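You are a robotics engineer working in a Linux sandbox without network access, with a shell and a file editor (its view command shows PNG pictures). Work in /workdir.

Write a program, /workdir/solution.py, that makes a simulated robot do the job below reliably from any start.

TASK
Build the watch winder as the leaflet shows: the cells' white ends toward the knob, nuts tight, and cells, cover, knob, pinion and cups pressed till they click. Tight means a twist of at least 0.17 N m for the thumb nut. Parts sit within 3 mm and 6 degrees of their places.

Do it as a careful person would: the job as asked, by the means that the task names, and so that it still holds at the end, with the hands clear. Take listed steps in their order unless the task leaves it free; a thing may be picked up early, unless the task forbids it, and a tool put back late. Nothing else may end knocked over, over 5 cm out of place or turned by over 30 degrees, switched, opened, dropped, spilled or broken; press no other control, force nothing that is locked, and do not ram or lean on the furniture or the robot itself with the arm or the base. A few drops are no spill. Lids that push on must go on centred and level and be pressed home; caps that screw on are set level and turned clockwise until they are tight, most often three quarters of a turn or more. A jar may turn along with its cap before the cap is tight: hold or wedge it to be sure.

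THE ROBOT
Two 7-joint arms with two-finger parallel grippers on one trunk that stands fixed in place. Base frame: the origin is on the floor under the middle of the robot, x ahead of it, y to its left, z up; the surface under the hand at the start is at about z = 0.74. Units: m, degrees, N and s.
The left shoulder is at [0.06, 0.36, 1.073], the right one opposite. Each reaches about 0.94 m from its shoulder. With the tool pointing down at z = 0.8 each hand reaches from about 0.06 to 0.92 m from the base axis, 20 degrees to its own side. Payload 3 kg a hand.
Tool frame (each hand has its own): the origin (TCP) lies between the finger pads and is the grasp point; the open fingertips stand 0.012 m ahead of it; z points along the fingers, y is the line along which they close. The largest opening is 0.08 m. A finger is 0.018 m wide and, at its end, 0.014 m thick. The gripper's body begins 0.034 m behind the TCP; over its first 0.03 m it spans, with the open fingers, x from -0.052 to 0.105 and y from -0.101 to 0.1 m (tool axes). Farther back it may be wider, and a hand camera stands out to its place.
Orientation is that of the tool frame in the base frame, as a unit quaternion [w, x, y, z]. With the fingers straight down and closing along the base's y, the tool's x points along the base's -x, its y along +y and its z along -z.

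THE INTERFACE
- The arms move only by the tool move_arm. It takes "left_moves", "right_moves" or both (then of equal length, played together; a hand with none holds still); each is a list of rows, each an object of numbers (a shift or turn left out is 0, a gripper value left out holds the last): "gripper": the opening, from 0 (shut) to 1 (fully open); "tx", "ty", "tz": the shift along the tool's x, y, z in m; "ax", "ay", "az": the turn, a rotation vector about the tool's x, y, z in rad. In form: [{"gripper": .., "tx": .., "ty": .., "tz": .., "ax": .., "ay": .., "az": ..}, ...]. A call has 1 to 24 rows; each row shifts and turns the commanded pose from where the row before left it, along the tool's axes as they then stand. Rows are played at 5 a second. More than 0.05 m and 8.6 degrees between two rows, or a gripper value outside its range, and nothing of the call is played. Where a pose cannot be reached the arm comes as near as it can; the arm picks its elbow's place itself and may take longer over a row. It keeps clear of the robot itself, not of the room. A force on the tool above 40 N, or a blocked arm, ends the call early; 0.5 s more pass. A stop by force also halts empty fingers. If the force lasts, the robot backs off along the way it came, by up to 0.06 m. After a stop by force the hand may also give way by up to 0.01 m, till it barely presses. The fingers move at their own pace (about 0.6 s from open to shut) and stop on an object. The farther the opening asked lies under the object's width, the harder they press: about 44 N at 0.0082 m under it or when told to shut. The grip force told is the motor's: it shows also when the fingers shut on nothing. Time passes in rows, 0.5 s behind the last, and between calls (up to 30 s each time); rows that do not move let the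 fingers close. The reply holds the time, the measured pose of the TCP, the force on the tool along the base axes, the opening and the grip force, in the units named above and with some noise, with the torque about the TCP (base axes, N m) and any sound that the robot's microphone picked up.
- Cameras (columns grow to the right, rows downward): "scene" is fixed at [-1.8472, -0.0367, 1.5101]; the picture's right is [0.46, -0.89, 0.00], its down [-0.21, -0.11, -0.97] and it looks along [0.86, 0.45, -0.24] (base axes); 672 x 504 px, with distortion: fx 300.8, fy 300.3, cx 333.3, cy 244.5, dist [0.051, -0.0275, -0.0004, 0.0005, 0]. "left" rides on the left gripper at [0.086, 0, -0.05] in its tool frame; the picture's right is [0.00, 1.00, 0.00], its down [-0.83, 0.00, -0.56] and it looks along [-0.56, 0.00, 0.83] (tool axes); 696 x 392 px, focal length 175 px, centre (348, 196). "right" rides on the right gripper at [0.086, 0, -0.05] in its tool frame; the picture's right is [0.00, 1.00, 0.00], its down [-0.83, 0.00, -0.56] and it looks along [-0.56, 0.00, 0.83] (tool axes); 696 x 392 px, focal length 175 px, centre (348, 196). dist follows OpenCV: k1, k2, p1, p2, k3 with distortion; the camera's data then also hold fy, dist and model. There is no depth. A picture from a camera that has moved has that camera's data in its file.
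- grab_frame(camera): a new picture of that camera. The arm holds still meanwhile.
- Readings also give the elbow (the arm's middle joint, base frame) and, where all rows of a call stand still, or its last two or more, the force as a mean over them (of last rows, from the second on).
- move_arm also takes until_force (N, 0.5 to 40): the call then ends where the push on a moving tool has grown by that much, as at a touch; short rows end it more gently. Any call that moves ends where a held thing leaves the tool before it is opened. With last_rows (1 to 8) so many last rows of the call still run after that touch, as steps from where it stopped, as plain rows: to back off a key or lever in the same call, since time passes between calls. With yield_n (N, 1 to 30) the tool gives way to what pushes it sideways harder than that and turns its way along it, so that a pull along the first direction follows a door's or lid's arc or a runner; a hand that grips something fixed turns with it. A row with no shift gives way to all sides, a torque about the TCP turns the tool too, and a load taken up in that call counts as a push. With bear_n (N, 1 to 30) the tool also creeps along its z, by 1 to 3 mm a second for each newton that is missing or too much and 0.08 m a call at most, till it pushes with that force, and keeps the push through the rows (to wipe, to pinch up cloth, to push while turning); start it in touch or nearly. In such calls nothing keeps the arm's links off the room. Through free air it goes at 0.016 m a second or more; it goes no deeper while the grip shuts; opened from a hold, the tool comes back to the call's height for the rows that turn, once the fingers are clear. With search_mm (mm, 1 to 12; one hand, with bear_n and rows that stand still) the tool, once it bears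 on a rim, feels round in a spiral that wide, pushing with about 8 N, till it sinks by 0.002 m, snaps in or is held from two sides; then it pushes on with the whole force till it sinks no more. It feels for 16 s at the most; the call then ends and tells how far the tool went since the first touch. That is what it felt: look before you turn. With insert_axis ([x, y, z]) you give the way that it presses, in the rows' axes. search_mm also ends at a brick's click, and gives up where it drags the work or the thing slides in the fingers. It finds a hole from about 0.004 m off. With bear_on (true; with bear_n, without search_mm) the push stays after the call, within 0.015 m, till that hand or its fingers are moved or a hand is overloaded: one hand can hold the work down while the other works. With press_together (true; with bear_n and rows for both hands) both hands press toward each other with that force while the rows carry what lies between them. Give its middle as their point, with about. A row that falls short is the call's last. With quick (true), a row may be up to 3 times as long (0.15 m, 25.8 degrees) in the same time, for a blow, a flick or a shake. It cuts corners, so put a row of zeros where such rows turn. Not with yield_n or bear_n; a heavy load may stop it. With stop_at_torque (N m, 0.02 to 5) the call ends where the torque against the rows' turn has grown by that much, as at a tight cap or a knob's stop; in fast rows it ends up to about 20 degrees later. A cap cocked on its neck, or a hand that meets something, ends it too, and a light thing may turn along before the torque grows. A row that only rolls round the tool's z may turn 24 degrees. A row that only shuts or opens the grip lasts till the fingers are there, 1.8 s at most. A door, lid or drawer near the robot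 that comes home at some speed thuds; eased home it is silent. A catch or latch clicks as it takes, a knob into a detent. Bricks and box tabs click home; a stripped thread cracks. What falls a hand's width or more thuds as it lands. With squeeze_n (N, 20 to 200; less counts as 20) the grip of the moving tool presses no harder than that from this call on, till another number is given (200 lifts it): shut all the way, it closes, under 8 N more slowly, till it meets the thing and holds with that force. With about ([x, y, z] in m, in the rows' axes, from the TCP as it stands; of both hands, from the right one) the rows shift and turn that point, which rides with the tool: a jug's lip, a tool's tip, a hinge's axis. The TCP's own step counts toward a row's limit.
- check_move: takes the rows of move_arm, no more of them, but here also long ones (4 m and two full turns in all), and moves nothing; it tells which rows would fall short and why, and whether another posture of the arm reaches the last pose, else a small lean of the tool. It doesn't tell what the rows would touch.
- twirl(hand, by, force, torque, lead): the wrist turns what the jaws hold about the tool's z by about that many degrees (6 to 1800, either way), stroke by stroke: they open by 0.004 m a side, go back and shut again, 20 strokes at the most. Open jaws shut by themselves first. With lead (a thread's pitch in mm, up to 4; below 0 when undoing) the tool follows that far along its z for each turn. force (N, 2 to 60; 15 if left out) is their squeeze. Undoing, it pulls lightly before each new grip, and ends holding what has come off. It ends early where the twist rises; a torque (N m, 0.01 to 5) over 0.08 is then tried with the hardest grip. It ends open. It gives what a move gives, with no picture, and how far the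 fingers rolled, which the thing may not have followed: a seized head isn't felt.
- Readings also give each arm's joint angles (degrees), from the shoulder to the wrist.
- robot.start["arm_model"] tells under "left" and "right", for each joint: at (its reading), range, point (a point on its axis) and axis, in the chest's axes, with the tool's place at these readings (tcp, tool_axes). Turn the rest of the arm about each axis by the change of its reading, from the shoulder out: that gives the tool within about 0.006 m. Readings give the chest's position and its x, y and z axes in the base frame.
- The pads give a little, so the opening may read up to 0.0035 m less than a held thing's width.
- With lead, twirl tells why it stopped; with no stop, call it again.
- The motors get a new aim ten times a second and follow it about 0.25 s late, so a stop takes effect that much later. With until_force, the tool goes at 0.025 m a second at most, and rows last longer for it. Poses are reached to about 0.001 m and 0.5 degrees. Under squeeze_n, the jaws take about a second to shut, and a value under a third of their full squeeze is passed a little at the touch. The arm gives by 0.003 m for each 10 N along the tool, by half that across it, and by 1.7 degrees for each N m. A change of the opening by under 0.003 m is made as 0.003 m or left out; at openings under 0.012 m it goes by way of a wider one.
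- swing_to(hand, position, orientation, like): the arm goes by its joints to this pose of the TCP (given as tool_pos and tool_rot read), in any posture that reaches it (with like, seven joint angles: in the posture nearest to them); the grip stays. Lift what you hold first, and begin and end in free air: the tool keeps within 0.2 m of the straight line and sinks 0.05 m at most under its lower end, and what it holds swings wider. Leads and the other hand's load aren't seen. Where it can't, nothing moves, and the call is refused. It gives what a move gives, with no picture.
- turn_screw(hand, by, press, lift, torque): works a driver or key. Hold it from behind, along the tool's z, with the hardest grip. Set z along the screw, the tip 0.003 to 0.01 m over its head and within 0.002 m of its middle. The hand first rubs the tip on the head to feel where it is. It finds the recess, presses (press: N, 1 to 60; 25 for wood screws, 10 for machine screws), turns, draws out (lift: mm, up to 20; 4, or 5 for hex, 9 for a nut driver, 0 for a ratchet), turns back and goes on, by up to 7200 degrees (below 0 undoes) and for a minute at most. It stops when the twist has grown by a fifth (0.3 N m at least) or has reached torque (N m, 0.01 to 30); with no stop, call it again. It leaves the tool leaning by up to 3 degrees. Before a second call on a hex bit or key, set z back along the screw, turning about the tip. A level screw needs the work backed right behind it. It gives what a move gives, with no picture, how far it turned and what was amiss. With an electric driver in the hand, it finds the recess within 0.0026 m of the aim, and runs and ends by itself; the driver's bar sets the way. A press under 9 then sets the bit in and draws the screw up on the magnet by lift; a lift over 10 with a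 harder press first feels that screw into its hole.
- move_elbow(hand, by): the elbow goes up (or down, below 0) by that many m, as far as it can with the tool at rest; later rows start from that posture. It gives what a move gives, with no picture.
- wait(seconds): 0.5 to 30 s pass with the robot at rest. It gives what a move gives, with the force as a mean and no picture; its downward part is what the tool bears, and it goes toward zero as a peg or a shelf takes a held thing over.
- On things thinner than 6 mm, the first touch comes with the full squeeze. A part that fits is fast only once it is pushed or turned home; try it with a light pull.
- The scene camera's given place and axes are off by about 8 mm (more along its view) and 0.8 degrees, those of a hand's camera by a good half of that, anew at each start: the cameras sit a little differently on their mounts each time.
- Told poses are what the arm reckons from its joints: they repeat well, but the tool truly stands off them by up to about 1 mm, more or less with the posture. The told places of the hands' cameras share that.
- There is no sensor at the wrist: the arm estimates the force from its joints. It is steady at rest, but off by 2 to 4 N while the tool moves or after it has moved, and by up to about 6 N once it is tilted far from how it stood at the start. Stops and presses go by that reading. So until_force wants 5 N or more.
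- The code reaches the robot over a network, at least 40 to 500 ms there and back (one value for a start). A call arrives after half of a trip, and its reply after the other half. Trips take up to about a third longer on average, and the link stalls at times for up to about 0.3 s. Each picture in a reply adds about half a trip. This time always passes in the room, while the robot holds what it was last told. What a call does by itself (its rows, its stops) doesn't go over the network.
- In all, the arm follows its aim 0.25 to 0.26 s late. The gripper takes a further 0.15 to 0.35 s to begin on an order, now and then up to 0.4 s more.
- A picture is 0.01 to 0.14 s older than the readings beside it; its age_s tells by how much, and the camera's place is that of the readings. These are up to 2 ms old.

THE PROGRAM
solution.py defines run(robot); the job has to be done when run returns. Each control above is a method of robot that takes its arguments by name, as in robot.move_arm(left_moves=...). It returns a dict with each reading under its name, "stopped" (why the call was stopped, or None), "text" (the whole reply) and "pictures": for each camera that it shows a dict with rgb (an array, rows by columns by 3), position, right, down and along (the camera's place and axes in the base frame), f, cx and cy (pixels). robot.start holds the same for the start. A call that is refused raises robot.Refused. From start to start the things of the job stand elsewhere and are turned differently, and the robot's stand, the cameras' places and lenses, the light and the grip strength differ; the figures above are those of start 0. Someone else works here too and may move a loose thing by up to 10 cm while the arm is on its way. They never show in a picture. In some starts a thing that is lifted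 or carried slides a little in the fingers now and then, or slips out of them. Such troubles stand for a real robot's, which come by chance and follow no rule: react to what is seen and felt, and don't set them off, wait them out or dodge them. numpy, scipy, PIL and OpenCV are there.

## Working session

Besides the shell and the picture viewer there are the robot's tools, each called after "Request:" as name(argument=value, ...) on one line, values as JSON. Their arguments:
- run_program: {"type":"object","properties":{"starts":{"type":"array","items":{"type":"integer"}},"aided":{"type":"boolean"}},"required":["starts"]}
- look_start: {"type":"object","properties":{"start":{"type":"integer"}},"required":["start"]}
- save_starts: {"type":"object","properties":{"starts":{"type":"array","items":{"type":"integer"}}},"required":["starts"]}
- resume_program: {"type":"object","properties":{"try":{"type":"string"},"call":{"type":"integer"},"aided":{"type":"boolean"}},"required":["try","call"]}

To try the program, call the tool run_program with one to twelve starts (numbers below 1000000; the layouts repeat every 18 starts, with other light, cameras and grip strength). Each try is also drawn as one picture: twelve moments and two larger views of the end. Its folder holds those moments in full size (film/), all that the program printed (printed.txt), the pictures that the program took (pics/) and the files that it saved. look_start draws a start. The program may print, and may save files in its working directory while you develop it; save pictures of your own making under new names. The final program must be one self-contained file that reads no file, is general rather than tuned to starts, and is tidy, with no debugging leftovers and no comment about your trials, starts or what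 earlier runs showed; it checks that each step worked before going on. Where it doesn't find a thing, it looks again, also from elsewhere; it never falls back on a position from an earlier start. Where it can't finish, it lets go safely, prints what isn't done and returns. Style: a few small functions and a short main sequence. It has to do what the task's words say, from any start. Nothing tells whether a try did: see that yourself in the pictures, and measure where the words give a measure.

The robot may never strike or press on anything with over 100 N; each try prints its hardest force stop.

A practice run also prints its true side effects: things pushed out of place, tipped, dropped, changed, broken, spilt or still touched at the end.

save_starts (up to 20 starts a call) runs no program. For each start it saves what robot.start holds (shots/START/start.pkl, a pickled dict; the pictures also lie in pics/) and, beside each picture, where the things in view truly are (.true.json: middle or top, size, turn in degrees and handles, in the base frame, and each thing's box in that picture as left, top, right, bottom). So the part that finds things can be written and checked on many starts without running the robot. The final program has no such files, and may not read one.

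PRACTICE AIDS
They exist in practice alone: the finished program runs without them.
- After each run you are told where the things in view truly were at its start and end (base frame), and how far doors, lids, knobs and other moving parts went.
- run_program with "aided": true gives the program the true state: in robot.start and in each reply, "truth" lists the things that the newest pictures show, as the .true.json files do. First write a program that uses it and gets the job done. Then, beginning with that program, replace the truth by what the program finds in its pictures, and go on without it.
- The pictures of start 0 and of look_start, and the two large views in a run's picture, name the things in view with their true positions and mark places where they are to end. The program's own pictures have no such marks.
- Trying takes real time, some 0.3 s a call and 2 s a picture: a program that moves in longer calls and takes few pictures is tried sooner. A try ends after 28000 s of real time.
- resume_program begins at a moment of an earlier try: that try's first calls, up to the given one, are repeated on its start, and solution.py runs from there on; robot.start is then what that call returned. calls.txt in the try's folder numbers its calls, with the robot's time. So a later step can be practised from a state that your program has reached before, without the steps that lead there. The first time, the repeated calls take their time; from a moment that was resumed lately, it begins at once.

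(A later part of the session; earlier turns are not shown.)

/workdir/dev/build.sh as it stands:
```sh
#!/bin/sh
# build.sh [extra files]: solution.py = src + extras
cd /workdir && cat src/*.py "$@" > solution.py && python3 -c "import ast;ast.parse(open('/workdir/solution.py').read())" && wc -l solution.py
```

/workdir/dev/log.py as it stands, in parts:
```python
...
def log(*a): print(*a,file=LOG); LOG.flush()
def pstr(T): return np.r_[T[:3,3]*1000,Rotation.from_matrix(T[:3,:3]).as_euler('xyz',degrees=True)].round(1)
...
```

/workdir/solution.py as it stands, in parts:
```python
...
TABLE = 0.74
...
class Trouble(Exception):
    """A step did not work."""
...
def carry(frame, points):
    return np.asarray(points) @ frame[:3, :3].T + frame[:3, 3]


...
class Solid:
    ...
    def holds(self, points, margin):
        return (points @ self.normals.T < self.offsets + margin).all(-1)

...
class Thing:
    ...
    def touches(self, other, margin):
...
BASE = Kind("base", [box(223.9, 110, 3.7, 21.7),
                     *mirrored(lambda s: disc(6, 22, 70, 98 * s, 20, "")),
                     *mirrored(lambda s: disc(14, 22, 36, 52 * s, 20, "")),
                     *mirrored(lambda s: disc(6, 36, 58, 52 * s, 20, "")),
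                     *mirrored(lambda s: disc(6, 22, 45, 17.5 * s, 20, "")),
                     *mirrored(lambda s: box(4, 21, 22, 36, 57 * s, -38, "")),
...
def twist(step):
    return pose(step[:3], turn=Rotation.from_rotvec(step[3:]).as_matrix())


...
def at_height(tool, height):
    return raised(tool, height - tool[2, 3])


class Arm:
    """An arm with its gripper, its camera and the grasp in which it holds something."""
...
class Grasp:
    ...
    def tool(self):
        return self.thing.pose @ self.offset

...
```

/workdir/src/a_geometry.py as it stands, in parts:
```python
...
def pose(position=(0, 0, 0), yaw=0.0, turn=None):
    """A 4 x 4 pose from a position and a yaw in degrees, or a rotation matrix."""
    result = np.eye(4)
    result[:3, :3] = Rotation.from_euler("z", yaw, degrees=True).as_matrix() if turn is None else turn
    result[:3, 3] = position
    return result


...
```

```bash
cd /workdir && f=$(grep -l '#86 183.8' runs/025_*/log.txt); grep -B9 -A3 -E '#86 183.8' $f | sed -E 's/ j \[[^]]*\]//; s/head pan[^|]*\|//' | cut -c1-330; echo; grep -hE -B1 'heard: snap' runs/025_start[346]/log.txt | grep -v '^--' | sed -E 's/ j \[[^]]*\]//; s/head pan[^|]*\|//' | cut -c1-120 | head -50
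```

```text
    #80 170.5 l 1 [639.8 -48.9 790.7] yaw -88.4 lean 0.1 F [-1, 0, 0] w 12.9 g 29.2 head pan, tilt: [-1.4, 47.1]
    #81 171.6 l 1 [640.9 -50.1 790.4] yaw -88.9 lean 0.3 F [-2, -1, 0] w 12.9 g 28.9 head pan, tilt: [-1.4, 47.1]
    #82 173.4 l 9{'until_force': 6} [640.5 -49.8 786.5] yaw -89.0 lean 0.4 F [-2, 0, 2] w 12.9 g 29.1  stopped in row 5 (left hand): TOUCH
  feel() h 9.0 off [0.6 0.1] click False
    #83 176.2 l 6{'bear_n': 8, 'search_mm': 3} [639.4 -48.9 778.8] yaw -89.5 lean 0.4 F [1, 0, 2] w 12.9 g 28.7 the left tool went since the first touch: [-0.0015, 0.0007, -0.007] |  stopped in row 6 (left hand): it sank and bears again, or is held from two sides; the commanded pose is now the measured one
  bear(8, 6){'search_mm': 3} h 1.3 off [-0.5  1. ] click False
    #84 179.9 l 14{'bear_n': 28} [639.9 -49.2 777.4] yaw -89.4 lean 0.3 F [-10, 10, 29] w 12.9 g 28.8  heard: snap
  bear(28, 14) h -0.1 off [0.  0.7] click True
    #85 182.5 l 1{'squeeze_n': 200} [639.8 -49.1 777.4] yaw -89.4 lean 0.1 F [1, 1, 2] w 19.7 g 0.0 head pan, tilt: [-1.4, 47.1]
    #86 183.8 l 4 [639.6 -49.3 774.3] yaw -89.4 lean 0.1 F [0, 1, 4] w 19.7 g 0.1  stops so far: 1, the hardest at 40 N | stopped in row 2 (left hand): the force on the tool passed its limit at 40 N (the readings are from after the stop); the commanded pose is now the measured one
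    #87 186.4 l 9 [639.8 -48.8 808.2] yaw -89.4 lean 0.3 F [-2, 0, -1] w 19.7 g 0.2  stops so far: 1, the hardest at 40 N
    #88 look left
  SEATED cell click True agree 0.79 [-0.9 -0.5  1.2  0.3 -2.8  0.2] true [-1.   0.1  0. ] h 16 dyaw -0 tilt 2

  feel() h 4.2 off [ 0.1 -0.1] click False
    #105 186.0 r 14{'bear_n': 28} [ 599.4 -305.8  777.5] yaw -11.9 lean 0.6 F [-9, -3, 30] w 12.9 g 34.3 heard: snap
  feel() h 5.2 off [ 0.8 -0.7] click False
    #156 258.5 r 14{'bear_n': 28} [ 543.  -293.6  777.5] yaw -12.3 lean 0.7 F [-7, -6, 26] w 12.9 g 33.9 heard: snap
  feel() h 1.6 off [ 0.2 -0.8] click False
    #194 309.3 r 20{'bear_n': 30} [ 654.4 -318.7  790.1] yaw -11.9 lean 0.2 F [-15, -2, 29] w 0.0 g 25.8 heard: snap
  feel() h 1.1 off [ 0.2 -0.3] click False
    #247 381.2 r 14{'bear_n': 28} [ 570.7 -299.7  781.7] yaw -12.2 lean 0.2 F [-10, -6, 28] w 27.4 g 33.7 heard: snap
  bear(8, 6){'search_mm': 3} h 1.2 off [0.7 0. ] click False
    #345 540.6 r 14{'bear_n': 28} [ 584.4 -242.7  788.1] yaw -11.9 lean 0.2 F [-9, -2, 28] w 14.1 g 33.7 heard: snap
  feel() h 1.4 off [-0.   0.3] click False
    #794 1175.7 r 14{'bear_n': 28} [ 633.3 -253.3  823.4] yaw -12.4 lean 0.3 F [-11, -1, 29] w 56.6 g 34.0 heard: snap
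  feel() h 1.4 off [ 0.8 -0. ] click False
    #822 1209.4 r 14{'bear_n': 28} [ 531.6 -230.7  823.4] yaw -12.2 lean 0.1 F [-8, -3, 26] w 57.0 g 33.5 heard: snap
  feel() h 5.1 off [0.8 0.1] click False
    #108 182.1 r 14{'bear_n': 28} [ 674.4 -110.3  777.2] yaw 6.7 lean 0.5 F [-9, -8, 28] w 13.0 g 33.6  heard: snap
  feel() h 5.3 off [-0.  0.] click False
    #162 254.3 r 14{'bear_n': 28} [ 730.6 -103.7  777.3] yaw -173.3 lean 0.3 F [-10, -7, 29] w 13.0 g 34.6  heard: snap
  feel() h 1.4 off [-0.3  0.6] click False
    #200 305.7 r 20{'bear_n': 30} [ 615.2 -117.   789.9] yaw 7.1 lean 0.2 F [-11, -4, 29] w 0.0 g 26.9  heard: snap | st
  feel() h 1.3 off [0.4 0.3] click False
    #253 377.7 r 14{'bear_n': 28} [ 702.3 -107.1  780.6] yaw 6.8 lean 0.5 F [-8, -5, 26] w 27.3 g 33.8  heard: snap | st
  bear(8, 6){'search_mm': 3} h 2.0 off [-0.  -2.6] click False
    #362 532.6 r 14{'bear_n': 28} [ 709.2 -165.6  787.5] yaw 7.2 lean 1.1 F [-10, -1, 28] w 13.9 g 33.8  heard: snap | s
  bear(8, 6){'search_mm': 3} h 1.0 off [-0.8 -0.2] click False
    #902 1268.5 r 14{'bear_n': 28} [ 657.  -170.8  822.4] yaw 7.5 lean 0.3 F [-11, -6, 29] w 56.4 g 34.0  heard: snap | 
  feel() h 1.3 off [ 0.7 -0.3] click False
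    #932 1301.5 r 14{'bear_n': 28} [ 760.5 -158.   822.4] yaw 6.7 lean 0.7 F [-6, -4, 27] w 57.0 g 33.9  heard: snap | s
  bear(8, 6){'search_mm': 3} h 1.3 off [-0.5  1. ] click False
    #84 179.9 l 14{'bear_n': 28} [639.9 -49.2 777.4] yaw -89.4 lean 0.3 F [-10, 10, 29] w 12.9 g 28.8  heard: snap
  feel() h 5.4 off [0.2 0. ] click False
    #115 225.6 l 14{'bear_n': 28} [638.8   9.8 777.3] yaw -89.1 lean 0.2 F [0, 1, 0] w 12.9 g 28.5  heard: snap | stops 
  feel() h 9.1 off [0.6 0.2] click False
    #146 272.4 r 6{'bear_n': 8, 'search_mm': 3} [ 639.8 -105.5  778.7] yaw 90.5 lean 0.3 F [0, 3, 2] w 23.0 g 28.8 the r
  feel() h 1.5 off [ 0.3 -0.4] click False
    #174 318.9 l 14{'bear_n': 28} [638.7 -21.8 777.6] yaw -89.1 lean 0.5 F [-15, 6, 30] w 27.7 g 28.7  heard: snap | sto
  feel() h 1.4 off [-0.3  0. ] click False
    #228 394.2 l 14{'bear_n': 28} [697.2 -19.6 787.8] yaw -89.5 lean 0.6 F [-14, 6, 27] w 14.0 g 29.3  heard: snap | sto
  feel() h 1.3 off [0.2 0.3] click False
    #774 1271.0 r 14{'bear_n': 28} [695.3 -69.9 822.7] yaw 89.8 lean 0.2 F [-7, -4, 28] w 56.7 g 29.4  heard: snap | sto
  feel() h 1.2 off [0.2 0.9] click False
    #804 1316.2 r 14{'bear_n': 28} [695.   32.5 822.7] yaw 90.2 lean 0.2 F [-8, -3, 27] w 56.8 g 28.5  heard: snap | sto
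```

```bash
cd /workdir && cat > dev/x5.py <<'E'

# ======== development: deliberate drops
DROP=dict(p=0.4,left=None,grasp=None,rng=None,count={})
_play=Arm.play
def _play2(self,rows,**o):
    g=self.grasp
    if DROP['rng'] is None: DROP['rng']=np.random.default_rng(int(self.robot.start['left_tool_pos'][0]*1e4)+globals().get('SEED',0))
    if g and g is not DROP['grasp']:
        k=len(DEV['bench'].done); DROP['grasp']=g; DROP['left']=DROP['rng'].integers(2,16) if DROP['rng'].random()<DROP['p'] and DROP['count'].get(k,0)<2 else None
    if g and DROP['left'] is not None and not o:
        i=DROP['left']; DROP['left']-=len(rows)
        if i<len(rows):
            DROP['left']=None; T=self.tool.copy()
            for r in rows[:i+3]: T=T@twist(np.array([r.get(a,0) for a in('tx','ty','tz','ax','ay','az')]))
            load=Thing(g.thing.kind,at_height(T@np.linalg.inv(g.offset),TABLE+0.005))
            if not load.touches(DEV['bench'].base,0.01) and not BASE.solids[0].holds(carry(np.linalg.inv(DEV['bench'].base.pose),load.place),0.01):
                rows=[dict(r) for r in rows[:i+4]]; rows[i]['gripper']=min(1,(self.opening+0.006)/0.08); k=len(DEV['bench'].done); DROP['count'][k]=DROP['count'].get(k,0)+1
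                self.grasp=None; _play(self,rows); log('  FAKE left the tool',g.thing.kind.name,pstr(self.tool@np.linalg.inv(g.offset)))
                raise Trouble(f'the {g.thing.kind.name} was dropped')
    return _play(self,rows,**o)
Arm.play=_play2
E
dev/build.sh dev/log.py dev/x5.py && python3 -m pyflakes solution.py 2>/dev/null | head
```

```text
1411 solution.py
```

Request:
run_program(starts=[0,2,7,8,10,11,12,14,15,16], aided=true)

```text
start 0: the program ran to its end; ended at 722 s after 500 calls; force stops 1, the hardest at 40 N; side effects: none; picture: runs/028_start0/film.png
truly, at the start (base frame, m): winder base middle [0.734, -0.092, 0.775], turned -3.0 degrees; motor middle [0.567, 0.404, 0.759], turned -148.0 degrees; small gear middle [0.799, 0.18, 0.747], turned 75.0 degrees; large gear middle [0.615, 0.145, 0.756], turned 5.0 degrees; spacer middle [0.665, 0.271, 0.754], turned 48.0 degrees; small gear middle [0.485, 0.216, 0.747], turned 93.0 degrees; large gear middle [0.861, 0.376, 0.756], turned -44.0 degrees; spacer middle [0.596, 0.209, 0.754], turned -27.0 degrees; brass bridge middle [0.523, -0.037, 0.757], turned -89.0 degrees; gold watch middle [0.724, -0.333, 0.758], turned -140.0 degrees; silver watch middle [0.789, -0.22, 0.758], turned -177.0 degrees; cell middle [0.785, 0.374, 0.747], turned -129.0 degrees; cell middle [0.735, 0.134, 0.747], turned -7.0 degrees; cell cover middle [0.494, 0.376, 0.75], turned 111.0 degrees; red pinion middle [0.725, 0.202, 0.747], turned -119.0 degrees; thumb nut middle [0.831, -0.283, 0.747], turned -54.0 degrees
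truly, at the end (base frame, m): winder base middle [0.696, -0.071, 0.775], turned -53.0 degrees; motor middle [0.567, 0.404, 0.759], turned -148.0 degrees; small gear middle [0.799, 0.18, 0.747], turned 75.0 degrees; large gear middle [0.615, 0.145, 0.756], turned 5.0 degrees; spacer middle [0.665, 0.271, 0.754], turned 48.0 degrees; small gear middle [0.485, 0.216, 0.747], turned 93.0 degrees; large gear middle [0.861, 0.376, 0.756], turned -44.0 degrees; spacer middle [0.596, 0.209, 0.754], turned -27.0 degrees; brass bridge middle [0.523, -0.037, 0.757], turned -89.0 degrees; gold watch middle [0.724, -0.333, 0.758], turned -140.0 degrees; silver watch middle [0.789, -0.22, 0.758], turned -177.0 degrees; cell middle [0.643, -0.063, 0.778], turned 126.0 degrees; cell middle [0.683, -0.117, 0.772], turned -54.0 degrees; cell cover middle [0.494, 0.376, 0.75], turned 111.0 degrees; red pinion middle [0.725, 0.202, 0.747], turned -119.0 degrees; watch cup middle [0.586, -0.224, 0.754], turned -180.0 degrees
Attempt 1: the cell was dropped.
Attempt 2: the cell could not be taken up.
Attempt 3: the cell does not click.
Attempt 4: the cell is not to be seen.
Attempt 5: the cell is not to be seen.
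Attempt 6: the cell is not to be seen.
Attempt 7: the cell is not to be seen.
Attempt 8: the cell is not to be seen.
Stopped: the attempts are used up. Not fitted: cell, knob, cover, motor, pinion, small gear, small gear, large gear, large gear, spacer, spacer, bridge, thumb nut, thumb nut, cup, cup, gold watch, silver watch.

start 2: the program ran to its end; ended at 1999 s after 1347 calls; force stops 3, the hardest at 40 N; side effects: none; picture: runs/028_start2/film.png
truly, at the start (base frame, m): winder base middle [0.612, -0.042, 0.775], turned -84.0 degrees; motor middle [0.438, 0.026, 0.759], turned -161.0 degrees; small gear middle [0.673, 0.229, 0.747], turned 69.0 degrees; large gear middle [0.758, 0.018, 0.756], turned -153.0 degrees; spacer middle [0.496, 0.406, 0.754], turned 119.0 degrees; small gear middle [0.664, 0.472, 0.747], turned 89.0 degrees; large gear middle [0.448, 0.282, 0.756], turned 53.0 degrees; spacer middle [0.629, 0.338, 0.754], turned -25.0 degrees; brass bridge middle [0.5, -0.075, 0.757], turned -88.0 degrees; gold watch middle [0.664, -0.227, 0.758], turned -22.0 degrees; silver watch middle [0.497, -0.269, 0.758], turned -152.0 degrees; cell middle [0.662, 0.291, 0.747], turned 34.0 degrees; cell middle [0.436, 0.067, 0.747], turned 0.0 degrees; cell cover middle [0.745, 0.234, 0.75], turned 84.0 degrees; red pinion middle [0.584, 0.139, 0.747], turned -163.0 degrees; thumb nut middle [0.593, -0.301, 0.747], turned 145.0 degrees
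truly, at the end (base frame, m): winder base middle [0.612, -0.042, 0.775], turned -84.0 degrees; motor middle [0.632, -0.041, 0.767], turned -84.0 degrees; small gear middle [0.631, -0.023, 0.783], turned 40.0 degrees; large gear middle [0.628, 0.011, 0.792], turned -155.0 degrees; spacer middle [0.496, 0.406, 0.754], turned 119.0 degrees; small gear middle [0.634, -0.058, 0.783], turned 34.0 degrees; large gear middle [0.637, -0.092, 0.792], turned 25.0 degrees; spacer middle [0.629, 0.338, 0.754], turned -25.0 degrees; brass bridge middle [0.63, 0.155, 0.743], turned -151.0 degrees; gold watch middle [0.663, -0.227, 0.758], turned -22.0 degrees; silver watch middle [0.497, -0.269, 0.758], turned -152.0 degrees; cell cover middle [0.575, -0.046, 0.773], turned 96.0 degrees; red pinion middle [0.632, -0.041, 0.782], turned -172.0 degrees; thumb nut middle [0.593, -0.301, 0.747], turned 145.0 degrees; watch cup middle [0.563, -0.51, 0.754], turned 109.0 degrees; thumb nut middle [0.424, -0.12, 0.747], turned 113.0 degrees
Attempt 1: the knob was dropped.
Attempt 2: the knob was dropped.
Attempt 1: the small gear was dropped.
Attempt 1: the large gear slipped out of the fingers.
Attempt 1: the spacer is not where it was.
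Attempt 2: the spacer could not be taken up.
Attempt 3: the spacer could not be taken up.
Attempt 4: the spacer could not be taken up.
Attempt 5: the spacer is not where it was.
Attempt 6: the bridge was dropped.
Attempt 7: the spacer could not be taken up.
Attempt 8: the spacer could not be taken up.
Stopped: the attempts are used up. Not fitted: spacer, spacer, bridge, thumb nut, thumb nut, cup, cup, gold watch, silver watch.

start 7: the program ran to its end; ended at 2349 s after 1297 calls; force stops 0; side effects: none; picture: runs/028_start7/film.png
truly, at the start (base frame, m): winder base middle [0.784, 0.02, 0.775], turned -17.0 degrees; motor middle [0.726, 0.281, 0.759], turned -29.0 degrees; small gear middle [0.546, 0.116, 0.747], turned -156.0 degrees; large gear middle [0.552, 0.262, 0.756], turned 46.0 degrees; spacer middle [0.68, 0.276, 0.754], turned 95.0 degrees; small gear middle [0.624, 0.253, 0.747], turned 15.0 degrees; large gear middle [0.703, 0.155, 0.756], turned 44.0 degrees; spacer middle [0.728, 0.22, 0.754], turned -11.0 degrees; brass bridge middle [0.614, -0.073, 0.757], turned -89.0 degrees; gold watch middle [0.711, -0.188, 0.758], turned 140.0 degrees; silver watch middle [0.693, -0.324, 0.758], turned -39.0 degrees; cell middle [0.895, 0.394, 0.747], turned 177.0 degrees; cell middle [0.542, 0.049, 0.747], turned 171.0 degrees; cell cover middle [0.598, 0.397, 0.75], turned -81.0 degrees; red pinion middle [0.527, 0.201, 0.747], turned -79.0 degrees; thumb nut middle [0.565, -0.511, 0.747], turned -157.0 degrees
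truly, at the end (base frame, m): winder base middle [0.725, -0.024, 0.775], turned -67.0 degrees; motor middle [0.743, -0.015, 0.767], turned -67.0 degrees; small gear middle [0.751, -0.032, 0.783], turned -88.0 degrees; large gear middle [0.723, 0.032, 0.792], turned 41.0 degrees; spacer middle [0.748, -0.303, 0.754], turned 122.0 degrees; small gear middle [0.737, 0.001, 0.783], turned 7.0 degrees; large gear middle [0.764, -0.064, 0.792], turned 72.0 degrees; spacer middle [0.645, 0.126, 0.754], turned -11.0 degrees; brass bridge middle [0.614, -0.073, 0.757], turned -89.0 degrees; gold watch middle [0.711, -0.188, 0.758], turned 140.0 degrees; silver watch middle [0.6, -0.28, 0.758], turned -29.0 degrees; cell cover middle [0.69, -0.039, 0.773], turned -67.0 degrees; red pinion middle [0.743, -0.015, 0.782], turned -84.0 degrees; thumb nut middle [0.565, -0.511, 0.747], turned -157.0 degrees; watch cup middle [0.81, -0.219, 0.754], turned -39.0 degrees; thumb nut middle [0.837, -0.339, 0.747], turned 121.0 degrees
Attempt 1: the cup was dropped.
Attempt 1: the cell was dropped.
Attempt 1: the large gear was dropped.
Attempt 1: the spacer was dropped.
Attempt 2: the spacer is not where it was.
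Attempt 3: the spacer is not where it was.
Attempt 4: the spacer was dropped.
Attempt 5: the spacer could not be taken up.
Attempt 6: the right arm did not get where it was sent.
Attempt 7: the right arm did not get where it was sent.
Attempt 8: the right arm did not get where it was sent.
Stopped: the attempts are used up. Not fitted: spacer, spacer, bridge, thumb nut, thumb nut, cup, cup, gold watch, silver watch.

start 8: the program ran to its end; ended at 1042 s after 652 calls; force stops 2, the hardest at 305 N; side effects: none; picture: runs/028_start8/film.png
truly, at the start (base frame, m): winder base middle [0.567, -0.13, 0.775], turned -94.0 degrees; motor middle [0.395, 0.296, 0.759], turned -134.0 degrees; small gear middle [0.73, 0.408, 0.747], turned 84.0 degrees; large gear middle [0.576, 0.092, 0.756], turned 43.0 degrees; spacer middle [0.527, 0.158, 0.754], turned 14.0 degrees; small gear middle [0.595, 0.277, 0.747], turned -152.0 degrees; large gear middle [0.52, 0.264, 0.756], turned 98.0 degrees; spacer middle [0.518, 0.195, 0.754], turned 131.0 degrees; brass bridge middle [0.444, -0.099, 0.757], turned -95.0 degrees; gold watch middle [0.704, -0.082, 0.758], turned -138.0 degrees; silver watch middle [0.538, -0.323, 0.758], turned -53.0 degrees; cell middle [0.673, 0.103, 0.747], turned 39.0 degrees; cell middle [0.692, 0.04, 0.747], turned 13.0 degrees; cell cover middle [0.455, 0.295, 0.75], turned -90.0 degrees; red pinion middle [0.626, 0.15, 0.747], turned -20.0 degrees; thumb nut middle [0.386, 0.023, 0.747], turned -164.0 degrees
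truly, at the end (base frame, m): winder base middle [0.567, -0.13, 0.775], turned -94.0 degrees; small gear middle [0.73, 0.408, 0.747], turned 84.0 degrees; large gear middle [0.675, 0.08, 0.756], turned 42.0 degrees; spacer middle [0.5, 0.147, 0.748], turned 94.0 degrees; small gear middle [0.595, 0.277, 0.747], turned -152.0 degrees; large gear middle [0.52, 0.264, 0.756], turned 98.0 degrees; spacer middle [0.518, 0.195, 0.754], turned 131.0 degrees; brass bridge middle [0.444, -0.099, 0.757], turned -95.0 degrees; gold watch middle [0.704, -0.082, 0.758], turned -138.0 degrees; silver watch middle [0.538, -0.323, 0.758], turned -53.0 degrees; cell middle [0.465, 0.11, 0.747], turned 87.0 degrees; cell middle [0.527, -0.156, 0.772], turned -95.0 degrees; cell cover middle [0.455, 0.295, 0.75], turned -90.0 degrees; red pinion middle [0.626, 0.15, 0.747], turned -20.0 degrees; thumb nut middle [0.557, 0.172, 0.746], turned 167.0 degrees; watch cup middle [0.495, -0.427, 0.754], turned 113.0 degrees
Attempt 1: the cell was dropped.
Attempt 2: the cell could not be taken up.
Attempt 3: the left arm did not get where it was sent.
Attempt 4: the thumb nut was dropped.
Attempt 5: no hand can bring the cell nearer.
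Attempt 6: the spacer is not where it was.
Attempt 7: the spacer is not where it was.
Attempt 8: the left arm did not get where it was sent.
Stopped: the attempts are used up. Not fitted: cell, knob, cover, motor, pinion, small gear, small gear, large gear, large gear, spacer, spacer, bridge, thumb nut, thumb nut, cup, cup, gold watch, silver watch.

start 10: the program ran to its end; ended at 1461 s after 710 calls; force stops 1, the hardest at 40 N; side effects: none; picture: runs/028_start10/film.png
truly, at the start (base frame, m): winder base middle [0.525, -0.13, 0.775], turned -90.0 degrees; motor middle [0.44, 0.158, 0.759], turned -88.0 degrees; small gear middle [0.679, 0.022, 0.747], turned 136.0 degrees; large gear middle [0.359, 0.24, 0.756], turned -139.0 degrees; spacer middle [0.329, 0.324, 0.754], turned 169.0 degrees; small gear middle [0.436, 0.236, 0.747], turned 153.0 degrees; large gear middle [0.563, 0.089, 0.756], turned 127.0 degrees; spacer middle [0.687, -0.106, 0.754], turned 174.0 degrees; brass bridge middle [0.357, -0.199, 0.757], turned -102.0 degrees; gold watch middle [0.544, -0.446, 0.758], turned 170.0 degrees; silver watch middle [0.548, -0.311, 0.758], turned -26.0 degrees; cell middle [0.519, 0.236, 0.747], turned -172.0 degrees; cell middle [0.486, 0.074, 0.747], turned 102.0 degrees; cell cover middle [0.632, 0.282, 0.75], turned 18.0 degrees; red pinion middle [0.413, 0.003, 0.747], turned -63.0 degrees; thumb nut middle [0.433, -0.099, 0.747], turned 167.0 degrees
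truly, at the end (base frame, m): winder base middle [0.525, -0.129, 0.775], turned -90.0 degrees; motor middle [0.44, 0.158, 0.759], turned -88.0 degrees; small gear middle [0.679, 0.022, 0.747], turned 136.0 degrees; large gear middle [0.563, 0.089, 0.756], turned 127.0 degrees; spacer middle [0.687, -0.106, 0.754], turned 174.0 degrees; brass bridge middle [0.357, -0.199, 0.757], turned -102.0 degrees; gold watch middle [0.544, -0.446, 0.758], turned 170.0 degrees; silver watch middle [0.548, -0.311, 0.758], turned -26.0 degrees; cell middle [0.487, -0.158, 0.772], turned -89.0 degrees; cell middle [0.487, -0.1, 0.772], turned -90.0 degrees; cell cover middle [0.6, 0.17, 0.75], turned -60.0 degrees; red pinion middle [0.413, 0.003, 0.747], turned -63.0 degrees; thumb nut middle [0.433, -0.099, 0.747], turned 167.0 degrees; watch cup middle [0.664, -0.381, 0.754], turned 113.0 degrees; thumb nut middle [0.461, -0.345, 0.747], turned -149.0 degrees; watch cup middle [0.701, -0.184, 0.754], turned -96.0 degrees
Attempt 1: the cell was dropped.
Attempt 2: the cell was dropped.
Attempt 1: the cover slipped out of the fingers.
Attempt 2: the cover does not go in.
Attempt 3: the cover does not go in.
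Attempt 4: the cover does not go in.
Attempt 5: the cover does not go in.
Attempt 6: the cover does not go in.
Attempt 7: the cover was dropped.
Attempt 8: the cover does not go in.
Stopped: the attempts are used up. Not fitted: cover, motor, pinion, small gear, small gear, large gear, large gear, spacer, spacer, bridge, thumb nut, thumb nut, cup, cup, gold watch, silver watch.

start 11: the program ran to its end; ended at 2173 s after 1285 calls; force stops 3, the hardest at 41 N; side effects: none; picture: runs/028_start11/film.png
truly, at the start (base frame, m): winder base middle [0.632, -0.061, 0.775], turned -83.0 degrees; motor middle [0.694, 0.097, 0.759], turned -108.0 degrees; small gear middle [0.505, 0.017, 0.747], turned -132.0 degrees; large gear middle [0.372, 0.189, 0.756], turned 99.0 degrees; spacer middle [0.511, 0.337, 0.754], turned -23.0 degrees; small gear middle [0.533, 0.179, 0.747], turned 24.0 degrees; large gear middle [0.469, 0.281, 0.756], turned 98.0 degrees; spacer middle [0.399, 0.262, 0.754], turned 174.0 degrees; brass bridge middle [0.416, -0.102, 0.757], turned -68.0 degrees; gold watch middle [0.523, -0.372, 0.758], turned -49.0 degrees; silver watch middle [0.632, -0.337, 0.758], turned -143.0 degrees; cell middle [0.685, 0.159, 0.747], turned -4.0 degrees; cell middle [0.531, -0.121, 0.747], turned 73.0 degrees; cell cover middle [0.635, 0.34, 0.75], turned 65.0 degrees; red pinion middle [0.583, 0.166, 0.747], turned 126.0 degrees; thumb nut middle [0.377, -0.544, 0.747], turned -171.0 degrees
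truly, at the end (base frame, m): winder base middle [0.627, -0.06, 0.775], turned -84.0 degrees; motor middle [0.648, -0.058, 0.767], turned -84.0 degrees; small gear middle [0.649, -0.075, 0.783], turned -126.0 degrees; large gear middle [0.642, -0.006, 0.792], turned 96.0 degrees; small gear middle [0.646, -0.04, 0.783], turned 0.0 degrees; large gear middle [0.653, -0.109, 0.792], turned 78.0 degrees; brass bridge middle [0.601, 0.2, 0.743], turned -60.0 degrees; gold watch middle [0.523, -0.372, 0.758], turned -49.0 degrees; silver watch middle [0.632, -0.337, 0.758], turned -143.0 degrees; cell cover middle [0.59, -0.064, 0.773], turned 96.0 degrees; red pinion middle [0.648, -0.058, 0.782], turned 104.0 degrees; thumb nut middle [0.377, -0.544, 0.747], turned -171.0 degrees; watch cup middle [0.525, -0.265, 0.754], turned -13.0 degrees; thumb nut middle [0.405, -0.279, 0.747], turned 121.0 degrees; watch cup middle [0.694, -0.503, 0.754], turned -144.0 degrees; speed knob middle [0.599, -0.149, 0.77], turned 170.0 degrees
Attempt 1: the motor was dropped.
Attempt 2: the motor was dropped.
Attempt 1: the large gear was dropped.
Attempt 1: the spacer is not where it was.
Attempt 2: the spacer could not be taken up.
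Attempt 3: the cup was dropped.
Attempt 4: the cup was dropped.
Attempt 5: the fingers did not close on the spacer.
Attempt 6: the fingers did not close on the bridge.
Attempt 7: the bridge slipped out of the fingers.
Attempt 8: the fingers did not close on the bridge.
Stopped: the attempts are used up. Not fitted: spacer, spacer, bridge, thumb nut, thumb nut, cup, cup, gold watch, silver watch.

start 12: the program ran to its end; ended at 2498 s after 1889 calls; force stops 7, the hardest at 40 N; side effects: none; picture: runs/028_start12/film.png
truly, at the start (base frame, m): winder base middle [0.664, -0.072, 0.775], turned 95.0 degrees; motor middle [0.827, -0.029, 0.759], turned 68.0 degrees; small gear middle [0.552, 0.035, 0.747], turned -84.0 degrees; large gear middle [0.852, 0.223, 0.756], turned -151.0 degrees; spacer middle [0.6, 0.351, 0.754], turned 81.0 degrees; small gear middle [0.72, 0.26, 0.747], turned -26.0 degrees; large gear middle [0.796, 0.406, 0.756], turned -58.0 degrees; spacer middle [0.641, 0.44, 0.754], turned -98.0 degrees; brass bridge middle [0.495, -0.095, 0.757], turned -89.0 degrees; gold watch middle [0.488, -0.256, 0.758], turned -92.0 degrees; silver watch middle [0.692, -0.318, 0.758], turned -136.0 degrees; cell middle [0.642, 0.156, 0.747], turned 91.0 degrees; cell middle [0.705, 0.207, 0.747], turned 175.0 degrees; cell cover middle [0.579, 0.287, 0.75], turned -25.0 degrees; red pinion middle [0.49, 0.093, 0.747], turned 21.0 degrees; thumb nut middle [0.792, -0.416, 0.747], turned 140.0 degrees
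truly, at the end (base frame, m): winder base middle [0.664, -0.073, 0.775], turned 95.0 degrees; motor middle [0.644, -0.075, 0.767], turned 95.0 degrees; small gear middle [0.643, -0.056, 0.783], turned -109.0 degrees; large gear middle [0.649, -0.126, 0.792], turned -146.0 degrees; spacer middle [0.6, 0.351, 0.754], turned 81.0 degrees; small gear middle [0.646, -0.093, 0.783], turned -52.0 degrees; large gear middle [0.64, -0.023, 0.792], turned -98.0 degrees; brass bridge middle [0.69, 0.17, 0.743], turned -90.0 degrees; gold watch middle [0.524, -0.49, 0.758], turned -119.0 degrees; silver watch middle [0.675, -0.296, 0.758], turned -120.0 degrees; cell cover middle [0.702, -0.069, 0.773], turned -85.0 degrees; red pinion middle [0.644, -0.075, 0.782], turned 23.0 degrees; thumb nut middle [0.749, -0.457, 0.747], turned 140.0 degrees; watch cup middle [0.795, -0.355, 0.754], turned -3.0 degrees; thumb nut middle [0.588, -0.407, 0.747], turned 118.0 degrees; watch cup middle [0.523, -0.389, 0.754], turned -179.0 degrees
Attempt 1: the cell was dropped.
Attempt 1: the knob was dropped.
Attempt 1: the motor was dropped.
Attempt 1: the bridge was dropped.
Attempt 2: the thumb nut was dropped.
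Attempt 3: the fingers did not close on the bridge.
Attempt 4: the spacer could not be taken up.
Attempt 5: the fingers did not close on the bridge.
Attempt 6: the bridge is not where it was.
Attempt 7: the spacer could not be taken up.
Attempt 8: the fingers did not close on the bridge.
Stopped: the attempts are used up. Not fitted: spacer, spacer, bridge, thumb nut, thumb nut, cup, cup, gold watch, silver watch.

start 14: the program ran to its end; ended at 2706 s after 2014 calls; force stops 2, the hardest at 110 N; side effects: none; picture: runs/028_start14/film.png
truly, at the start (base frame, m): winder base middle [0.71, 0.005, 0.775], turned -88.0 degrees; motor middle [0.607, 0.374, 0.759], turned 110.0 degrees; small gear middle [0.666, 0.502, 0.747], turned 20.0 degrees; large gear middle [0.83, 0.179, 0.756], turned 76.0 degrees; spacer middle [0.748, 0.285, 0.754], turned 83.0 degrees; small gear middle [0.814, 0.123, 0.747], turned -162.0 degrees; large gear middle [0.881, 0.052, 0.756], turned 146.0 degrees; spacer middle [0.578, 0.479, 0.754], turned 63.0 degrees; brass bridge middle [0.577, 0.044, 0.757], turned -101.0 degrees; gold watch middle [0.883, -0.165, 0.758], turned 174.0 degrees; silver watch middle [0.783, -0.214, 0.758], turned -50.0 degrees; cell middle [0.894, 0.306, 0.747], turned -121.0 degrees; cell middle [0.543, 0.354, 0.747], turned 17.0 degrees; cell cover middle [0.706, 0.374, 0.75], turned 158.0 degrees; red pinion middle [0.82, 0.31, 0.747], turned 71.0 degrees; thumb nut middle [0.734, -0.319, 0.747], turned 5.0 degrees
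truly, at the end (base frame, m): winder base middle [0.71, 0.005, 0.775], turned -88.0 degrees; motor middle [0.73, 0.005, 0.767], turned 92.0 degrees; small gear middle [0.731, -0.012, 0.783], turned -37.0 degrees; large gear middle [0.728, 0.058, 0.792], turned 93.0 degrees; spacer middle [0.752, 0.237, 0.748], turned 97.0 degrees; small gear middle [0.729, 0.024, 0.783], turned -159.0 degrees; large gear middle [0.732, -0.046, 0.792], turned 119.0 degrees; spacer middle [0.578, 0.479, 0.754], turned 63.0 degrees; brass bridge middle [0.577, 0.044, 0.757], turned -101.0 degrees; gold watch middle [0.809, -0.356, 0.758], turned 89.0 degrees; silver watch middle [0.675, -0.205, 0.758], turned -60.0 degrees; cell cover middle [0.672, 0.003, 0.773], turned 92.0 degrees; red pinion middle [0.73, 0.005, 0.782], turned 28.0 degrees; thumb nut middle [0.734, -0.319, 0.747], turned 5.0 degrees; watch cup middle [0.645, -0.309, 0.754], turned -43.0 degrees; thumb nut middle [0.568, -0.159, 0.747], turned -94.0 degrees
Attempt 1: the cell slipped out of the fingers.
Attempt 2: the cell was dropped.
Attempt 1: the cover was dropped.
Attempt 1: the large gear was dropped.
Attempt 1: the spacer was dropped.
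Attempt 2: the gold watch was dropped.
Attempt 3: the spacer could not be taken up.
Attempt 4: the spacer could not be taken up.
Attempt 5: the spacer could not be taken up.
Attempt 6: the spacer could not be taken up.
Attempt 7: the spacer could not be taken up.
Attempt 8: the spacer could not be taken up.
Stopped: the attempts are used up. Not fitted: spacer, spacer, bridge, thumb nut, thumb nut, cup, cup, gold watch, silver watch.

start 15: the program ran to its end; ended at 2219 s after 1385 calls; force stops 2, the hardest at 40 N; side effects: none; picture: runs/028_start15/film.png
truly, at the start (base frame, m): winder base middle [0.617, 0.059, 0.775], turned -5.0 degrees; motor middle [0.611, 0.173, 0.759], turned 124.0 degrees; small gear middle [0.487, 0.289, 0.747], turned 20.0 degrees; large gear middle [0.737, 0.334, 0.756], turned 151.0 degrees; spacer middle [0.727, 0.167, 0.754], turned -23.0 degrees; small gear middle [0.661, 0.244, 0.747], turned 99.0 degrees; large gear middle [0.661, 0.472, 0.756], turned 25.0 degrees; spacer middle [0.407, 0.288, 0.754], turned -171.0 degrees; brass bridge middle [0.397, 0.001, 0.757], turned -86.0 degrees; gold watch middle [0.629, -0.102, 0.758], turned -119.0 degrees; silver watch middle [0.692, -0.402, 0.758], turned 46.0 degrees; cell middle [0.686, 0.186, 0.747], turned 75.0 degrees; cell middle [0.552, 0.217, 0.747], turned -28.0 degrees; cell cover middle [0.512, 0.404, 0.75], turned 38.0 degrees; red pinion middle [0.49, 0.188, 0.747], turned 64.0 degrees; thumb nut middle [0.452, -0.26, 0.747], turned 93.0 degrees
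truly, at the end (base frame, m): winder base middle [0.616, 0.059, 0.775], turned -5.0 degrees; motor middle [0.618, 0.079, 0.767], turned 175.0 degrees; small gear middle [0.6, 0.081, 0.783], turned 106.0 degrees; large gear middle [0.566, 0.083, 0.792], turned -164.0 degrees; spacer middle [0.727, 0.167, 0.754], turned -23.0 degrees; small gear middle [0.636, 0.078, 0.783], turned 153.0 degrees; large gear middle [0.67, 0.074, 0.792], turned 97.0 degrees; spacer middle [0.407, 0.288, 0.754], turned -171.0 degrees; brass bridge middle [0.496, -0.176, 0.743], turned -90.0 degrees; gold watch middle [0.645, -0.069, 0.758], turned -120.0 degrees; silver watch middle [0.692, -0.402, 0.758], turned 46.0 degrees; cell cover middle [0.613, 0.021, 0.773], turned -5.0 degrees; red pinion middle [0.618, 0.079, 0.782], turned 123.0 degrees; thumb nut middle [0.452, -0.26, 0.747], turned 93.0 degrees; watch cup middle [0.594, -0.476, 0.754], turned 88.0 degrees; thumb nut middle [0.451, -0.328, 0.747], turned 88.0 degrees
Attempt 1: the cell was dropped.
Attempt 1: the cover was dropped.
Attempt 1: the small gear was dropped.
Attempt 2: the small gear was dropped.
Attempt 1: the large gear was dropped.
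Attempt 1: the large gear was dropped.
Attempt 2: the large gear was dropped.
Attempt 1: the spacer could not be taken up.
Attempt 2: the spacer is not where it was.
Attempt 3: the spacer is not where it was.
Attempt 4: the spacer is not where it was.
Attempt 5: the fingers did not close on the spacer.
Attempt 6: the gold watch was dropped.
Attempt 7: the spacer could not be taken up.
Attempt 8: the spacer is not where it was.
Stopped: the attempts are used up. Not fitted: spacer, spacer, bridge, thumb nut, thumb nut, cup, cup, gold watch, silver watch.

start 16: the program ran to its end; ended at 1088 s after 685 calls; force stops 1, the hardest at 40 N; side effects: none; picture: runs/028_start16/film.png
truly, at the start (base frame, m): winder base middle [0.51, -0.115, 0.775], turned 92.0 degrees; motor middle [0.608, 0.137, 0.759], turned -22.0 degrees; large gear middle [0.631, 0.353, 0.756], turned -141.0 degrees; spacer middle [0.493, 0.48, 0.754], turned 82.0 degrees; large gear middle [0.625, 0.239, 0.756], turned 171.0 degrees; brass bridge middle [0.374, -0.053, 0.757], turned -74.0 degrees; gold watch middle [0.586, -0.299, 0.758], turned 24.0 degrees; silver watch middle [0.636, -0.096, 0.758], turned -66.0 degrees; cell middle [0.474, 0.386, 0.747], turned -32.0 degrees; cell middle [0.462, 0.166, 0.747], turned 34.0 degrees; cell cover middle [0.506, 0.286, 0.75], turned -97.0 degrees; watch cup middle [0.44, -0.439, 0.754], turned 83.0 degrees; thumb nut middle [0.53, -0.418, 0.747], turned 136.0 degrees; speed knob middle [0.686, -0.361, 0.748], turned -25.0 degrees; leaflet middle [0.805, -0.032, 0.873], turned -93.0 degrees; bridge rest middle [0.374, -0.053, 0.747], turned -74.0 degrees
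truly, at the end (base frame, m): winder base middle [0.511, -0.135, 0.775], turned 81.0 degrees; motor middle [0.608, 0.137, 0.759], turned -22.0 degrees; large gear middle [0.631, 0.353, 0.756], turned -141.0 degrees; small gear middle [0.331, 0.106, 0.747], turned 28.0 degrees; large gear middle [0.625, 0.239, 0.756], turned 171.0 degrees; brass bridge middle [0.374, -0.053, 0.757], turned -74.0 degrees; gold watch middle [0.586, -0.299, 0.758], turned 24.0 degrees; silver watch middle [0.636, -0.096, 0.758], turned -66.0 degrees; cell middle [0.544, -0.17, 0.772], turned 82.0 degrees; cell middle [0.553, -0.112, 0.772], turned 81.0 degrees; cell cover middle [0.506, 0.286, 0.75], turned -97.0 degrees; thumb nut middle [0.334, -0.234, 0.747], turned -1.0 degrees; watch cup middle [0.44, -0.439, 0.754], turned 83.0 degrees; thumb nut middle [0.53, -0.418, 0.747], turned 136.0 degrees; watch cup middle [0.31, -0.307, 0.754], turned 48.0 degrees; speed knob middle [0.613, -0.191, 0.748], turned 75.0 degrees
Attempt 1: the knob was dropped.
Attempt 2: the knob does not go in.
Attempt 3: the knob was dropped.
Attempt 4: the knob does not go in.
Attempt 5: the knob does not go in.
Attempt 6: the knob does not go in.
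Attempt 7: the knob does not go in.
Attempt 8: the knob does not go in.
Stopped: the attempts are used up. Not fitted: knob, cover, motor, pinion, small gear, small gear, large gear, large gear, spacer, spacer, bridge, thumb nut, thumb nut, cup, cup, gold watch, silver watch.
```

```bash
cd /workdir && cat > dev/L.sh <<'E'
#!/bin/bash
# L.sh RUN FROM TO [width]: log lines between two call numbers
awk -v a=$2 -v b=$3 '/^    #/{n=substr($1,2)+0} n>=a&&n<=b' /workdir/runs/$1/log.txt | sed -E "s/head pan[^|]*\|?//; s/stops so far[^|]*\|?//; s/; the commanded pose.*//; s/\(the readings.*//; s/  +/ /g; s/\{'squeeze_n': 200\}//; s/the (left|right) tool went since the first touch/went/" | cut -c1-${4:-200}
E
chmod +x dev/L.sh; grep -h -E 'limit at (305|110)' runs/028_*/log.txt | cut -c1-30; n=$(grep -E 'limit at 305' runs/028_start8/log.txt | awk '{print substr($1,2)}'); dev/L.sh 028_start8 $((n-12)) $((n+6));  n=$(grep -E 'limit at 110' runs/028_start14/log.txt | awk '{print substr($1,2)}'); echo; dev/L.sh 028_start14 $((n-10)) $((n+4))
```

```text
    #361 567.4 l 20{'bear_n': 
    #646 1031.5 l 1 [556.5 172
 #634 1013.1 l 2 [526.6 158.4 822.6] yaw -120.2 lean 0.2 j [-21, 27, 40, 134, -35, 30, -72] F [0, 0, 0] w 25.6 g 0.0 
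 #635 look left
 there False spacer#1 [513.3 129.4 740. 0. 0. -24.5] agree 0.25 true [ 0.6 31.7 0. ] h 29 dyaw 38 tilt 0
 approach spacer#1 left [513.3 129.4 740. 0. 0. -24.5] lean 0 strain [0.28 0. 0.14 0. ]
 #636 1016.0 l 2 [526.9 159. 889.7] yaw -120.2 lean 0.2 j [-29, 17, 51, 135, -22, 36, -81] F [1, -1, -1] w 25.6 g 0.0 
 #637 1016.8 l 1 [513. 129.8 889.7] yaw -114.3 lean 0.0 j [-25, 17, 51, 135, -22, 36, -72] F [0, -1, -1] w 25.6 g 0.1 
 #638 look left
 there False spacer#1 [532. 153. 740. 0. 0. 87.3] agree 0.56 true [4.8 5.2 0. ] h 29 dyaw -73 tilt 0
 approach spacer#1 left [532. 153. 740. 0. 0. 87.3] lean 0 strain [0.53 0. 0.11 0. ]
 #639 1022.0 l 16 [533. 152.5 890.4] yaw 12.6 lean 0.3 j [-5, 13, 28, 134, -10, 36, 44] F [0, -1, 0] w 32.7 g 0.1 
 #640 look left
 there False spacer#1 [715.7 400.6 740. 0. 0. -62.6] agree 0.57 true [ 91.7 -270.1 0. ] h 29 dyaw -166 tilt 0
 approach thumb nut left [555.4 171.4 740. 0. 0. 0. ] lean 0 strain [0.04 0. 0.05 0. ]
 #641 1026.0 l 10 [555.2 171.6 890.1] yaw -60.4 lean 0.3 j [-18, 17, 39, 131, -18, 37, -27] F [0, 0, 0] w 32.7 g 0.0 
 #642 look left
 #643 1027.5 l 3 [555.5 172.9 890.1] yaw -59.6 lean 0.5 j [-19, 17, 39, 131, -18, 36, -27] F [0, 0, 0] w 32.7 g 0.0 
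 #644 1028.8 l 3 [555.4 173.1 808.7] yaw -60.1 lean 0.4 j [-13, 29, 31, 129, -30, 29, -19] F [1, 0, 0] w 32.7 g 0.0 
 #645 look left
 there True thumb nut [555.5 173.6 740. 0. 0. 0. ] agree 0.46 true [ 1.5 -1.6 0. ] h 13 dyaw 0 tilt 180
 #646 1031.5 l 1 [556.5 172.4 780.9] yaw -60.2 lean 0.9 j [-10, 33, 28, 128, -33, 28, -17] F [1, -1, -1] w 32.7 g 0.0 stopped in row 1 (left hand): the force on the tool passed its limit at 305 N 
 !fit: the left arm did not get where it was sent
 straighten left
 #647 1032.9 l 4 [555.1 172.9 939.9] yaw -60.1 lean 0.7 j [-22, 10, 43, 130, -10, 44, -32] F [2, -1, 0] w 32.7 g 0.1 
 #648 1035.9 l 8 [ 605.4 358.2 1073.8] yaw -0.3 lean 0.4 j [-31, -1, 31, 119, 0, 62, 0] F [0, 0, 0] w 32.7 g 0.0 
 #649 1036.8 l -{'by': 0.3} [ 605.4 358.2 1073.8] yaw -0.3 lean 0.4 j [-31, -1, 31, 119, 0, 62, 0] F [0, 0, 0] w 32.7 g 0.2 
 #650 1038.5 l -{'position': [0.605, 0.36, 1.073], 'orientation': [0, 0, 1, 0], 'like': [0, 0, 0, 118, 0, 62, 0]} [ 605.4 359.3 1073. ] yaw -0.3 lean 0.4 j [-31, -1, 31, 119, 0, 61, 0] F [0, -1, 1] w 
 #651 1041.5 l 8 [ 349.4 548.9 1049.8] yaw 0.5 lean 0.6 j [-41, -35, 7, 155, 5, 61, -37] F [1, -2, 1] w 32.7 g 0.1 
 #652 1042.3 r 1 [ 349.5 -550.5 1049.9] yaw -0.1 lean 0.1 j [-55, -37, 20, 155, 14, 61, -45] F [-1, -1, 0] w 80.0 g 0.0 

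 #351 554.8 l 14{'bear_n': 28} [672.7 0.9 788.7] yaw -87.1 lean 1.9 j [-3, 63, 46, 82, -52, 58, -31] F [-11, 6, 28] w 27.2 g 41.4 
 bear(28, 14) h 6.5 off [-0.4 -2.9] click False
 #352 556.5 l 1 [673. 0.7 788.6] yaw -87.2 lean 1.9 j [-3, 63, 46, 82, -52, 58, -31] F [-1, 1, 0] w 34.2 g 0.0 
 #353 558.0 l 4 [672.8 1.2 804.6] yaw -87.2 lean 1.9 j [-4, 61, 46, 83, -50, 58, -32] F [-2, 0, 0] w 34.2 g 0.0 
 #354 559.3 l 1 [672.8 1.4 804.5] yaw -87.2 lean 1.9 j [-4, 61, 46, 83, -50, 58, -32] F [-2, 0, 0] w 0.0 g 28.1 
 #355 560.1 l 1 [673.1 3.5 808. ] yaw -87.2 lean 0.2 j [-5, 61, 47, 84, -50, 58, -33] F [-2, 0, 1] w 0.0 g 29.1 
 #356 561.0 l 1 [673.8 4.2 806.4] yaw -87.6 lean 0.2 j [-5, 61, 47, 84, -50, 57, -33] F [-3, 0, 3] w 0.0 g 29.1 
 #357 561.8 l 1 [672.4 4.1 807.3] yaw -87.6 lean 0.2 j [-5, 61, 47, 84, -50, 57, -33] F [-2, -1, 1] w 0.0 g 29.3 
 #358 562.7 l 1 [673.6 3.9 806.2] yaw -87.6 lean 0.4 j [-5, 61, 47, 83, -49, 58, -33] F [-2, -1, -1] w 0.0 g 29.2 
 #359 563.5 l 1 [672.7 3.5 807.1] yaw -87.6 lean 0.2 j [-5, 61, 47, 84, -50, 57, -33] F [-3, -2, -1] w 0.0 g 29.3 
 #360 565.0 l 9{'until_force': 6} [673.1 3.4 804.4] yaw -87.6 lean 0.2 j [-5, 61, 47, 84, -50, 57, -33] F [-2, 1, 2] w 0.0 g 28.9 stopped in row 4 (left hand): TOUCH
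 feel() h 9.4 off [-0. -0.4] click False
 #361 567.4 l 20{'bear_n': 30} [672.8 3.1 796.6] yaw -87.4 lean 0.4 j [-4, 62, 46, 84, -50, 56, -32] F [-2, -2, 0] w 0.0 g 0.1 heard: snap | stopped in row 9 (left hand): the force on the tool passed 
 bear(30, 20) h 1.6 off [-0.3 -0.7] click True
 #362 568.8 l 4 [674.3 3. 825.4] yaw -87.4 lean 0.5 j [-5, 59, 47, 84, -48, 58, -33] F [-1, -2, -2] w 0.0 g 0.1 
FIT 4 motor call 362 clock 569 real 893
 approach motor left [607.5 374.3 740. 0. 0. 109.8] lean 0 strain [0.18 0. 0. 0. ]
 #363 569.9 l 2 [674.6 2.8 890.5] yaw -87.4 lean 0.5 j [-7, 53, 50, 85, -44, 62, -35] F [-1, 0, 0] w 0.0 g 0.0 
 #364 572.5 l 10 [607.1 373.8 890.9] yaw -70.3 lean 0.2 j [-60, 30, 59, 126, -37, 44, -47] F [-2, -1, 0] w 33.9 g 0.0 
 #365 look left
```

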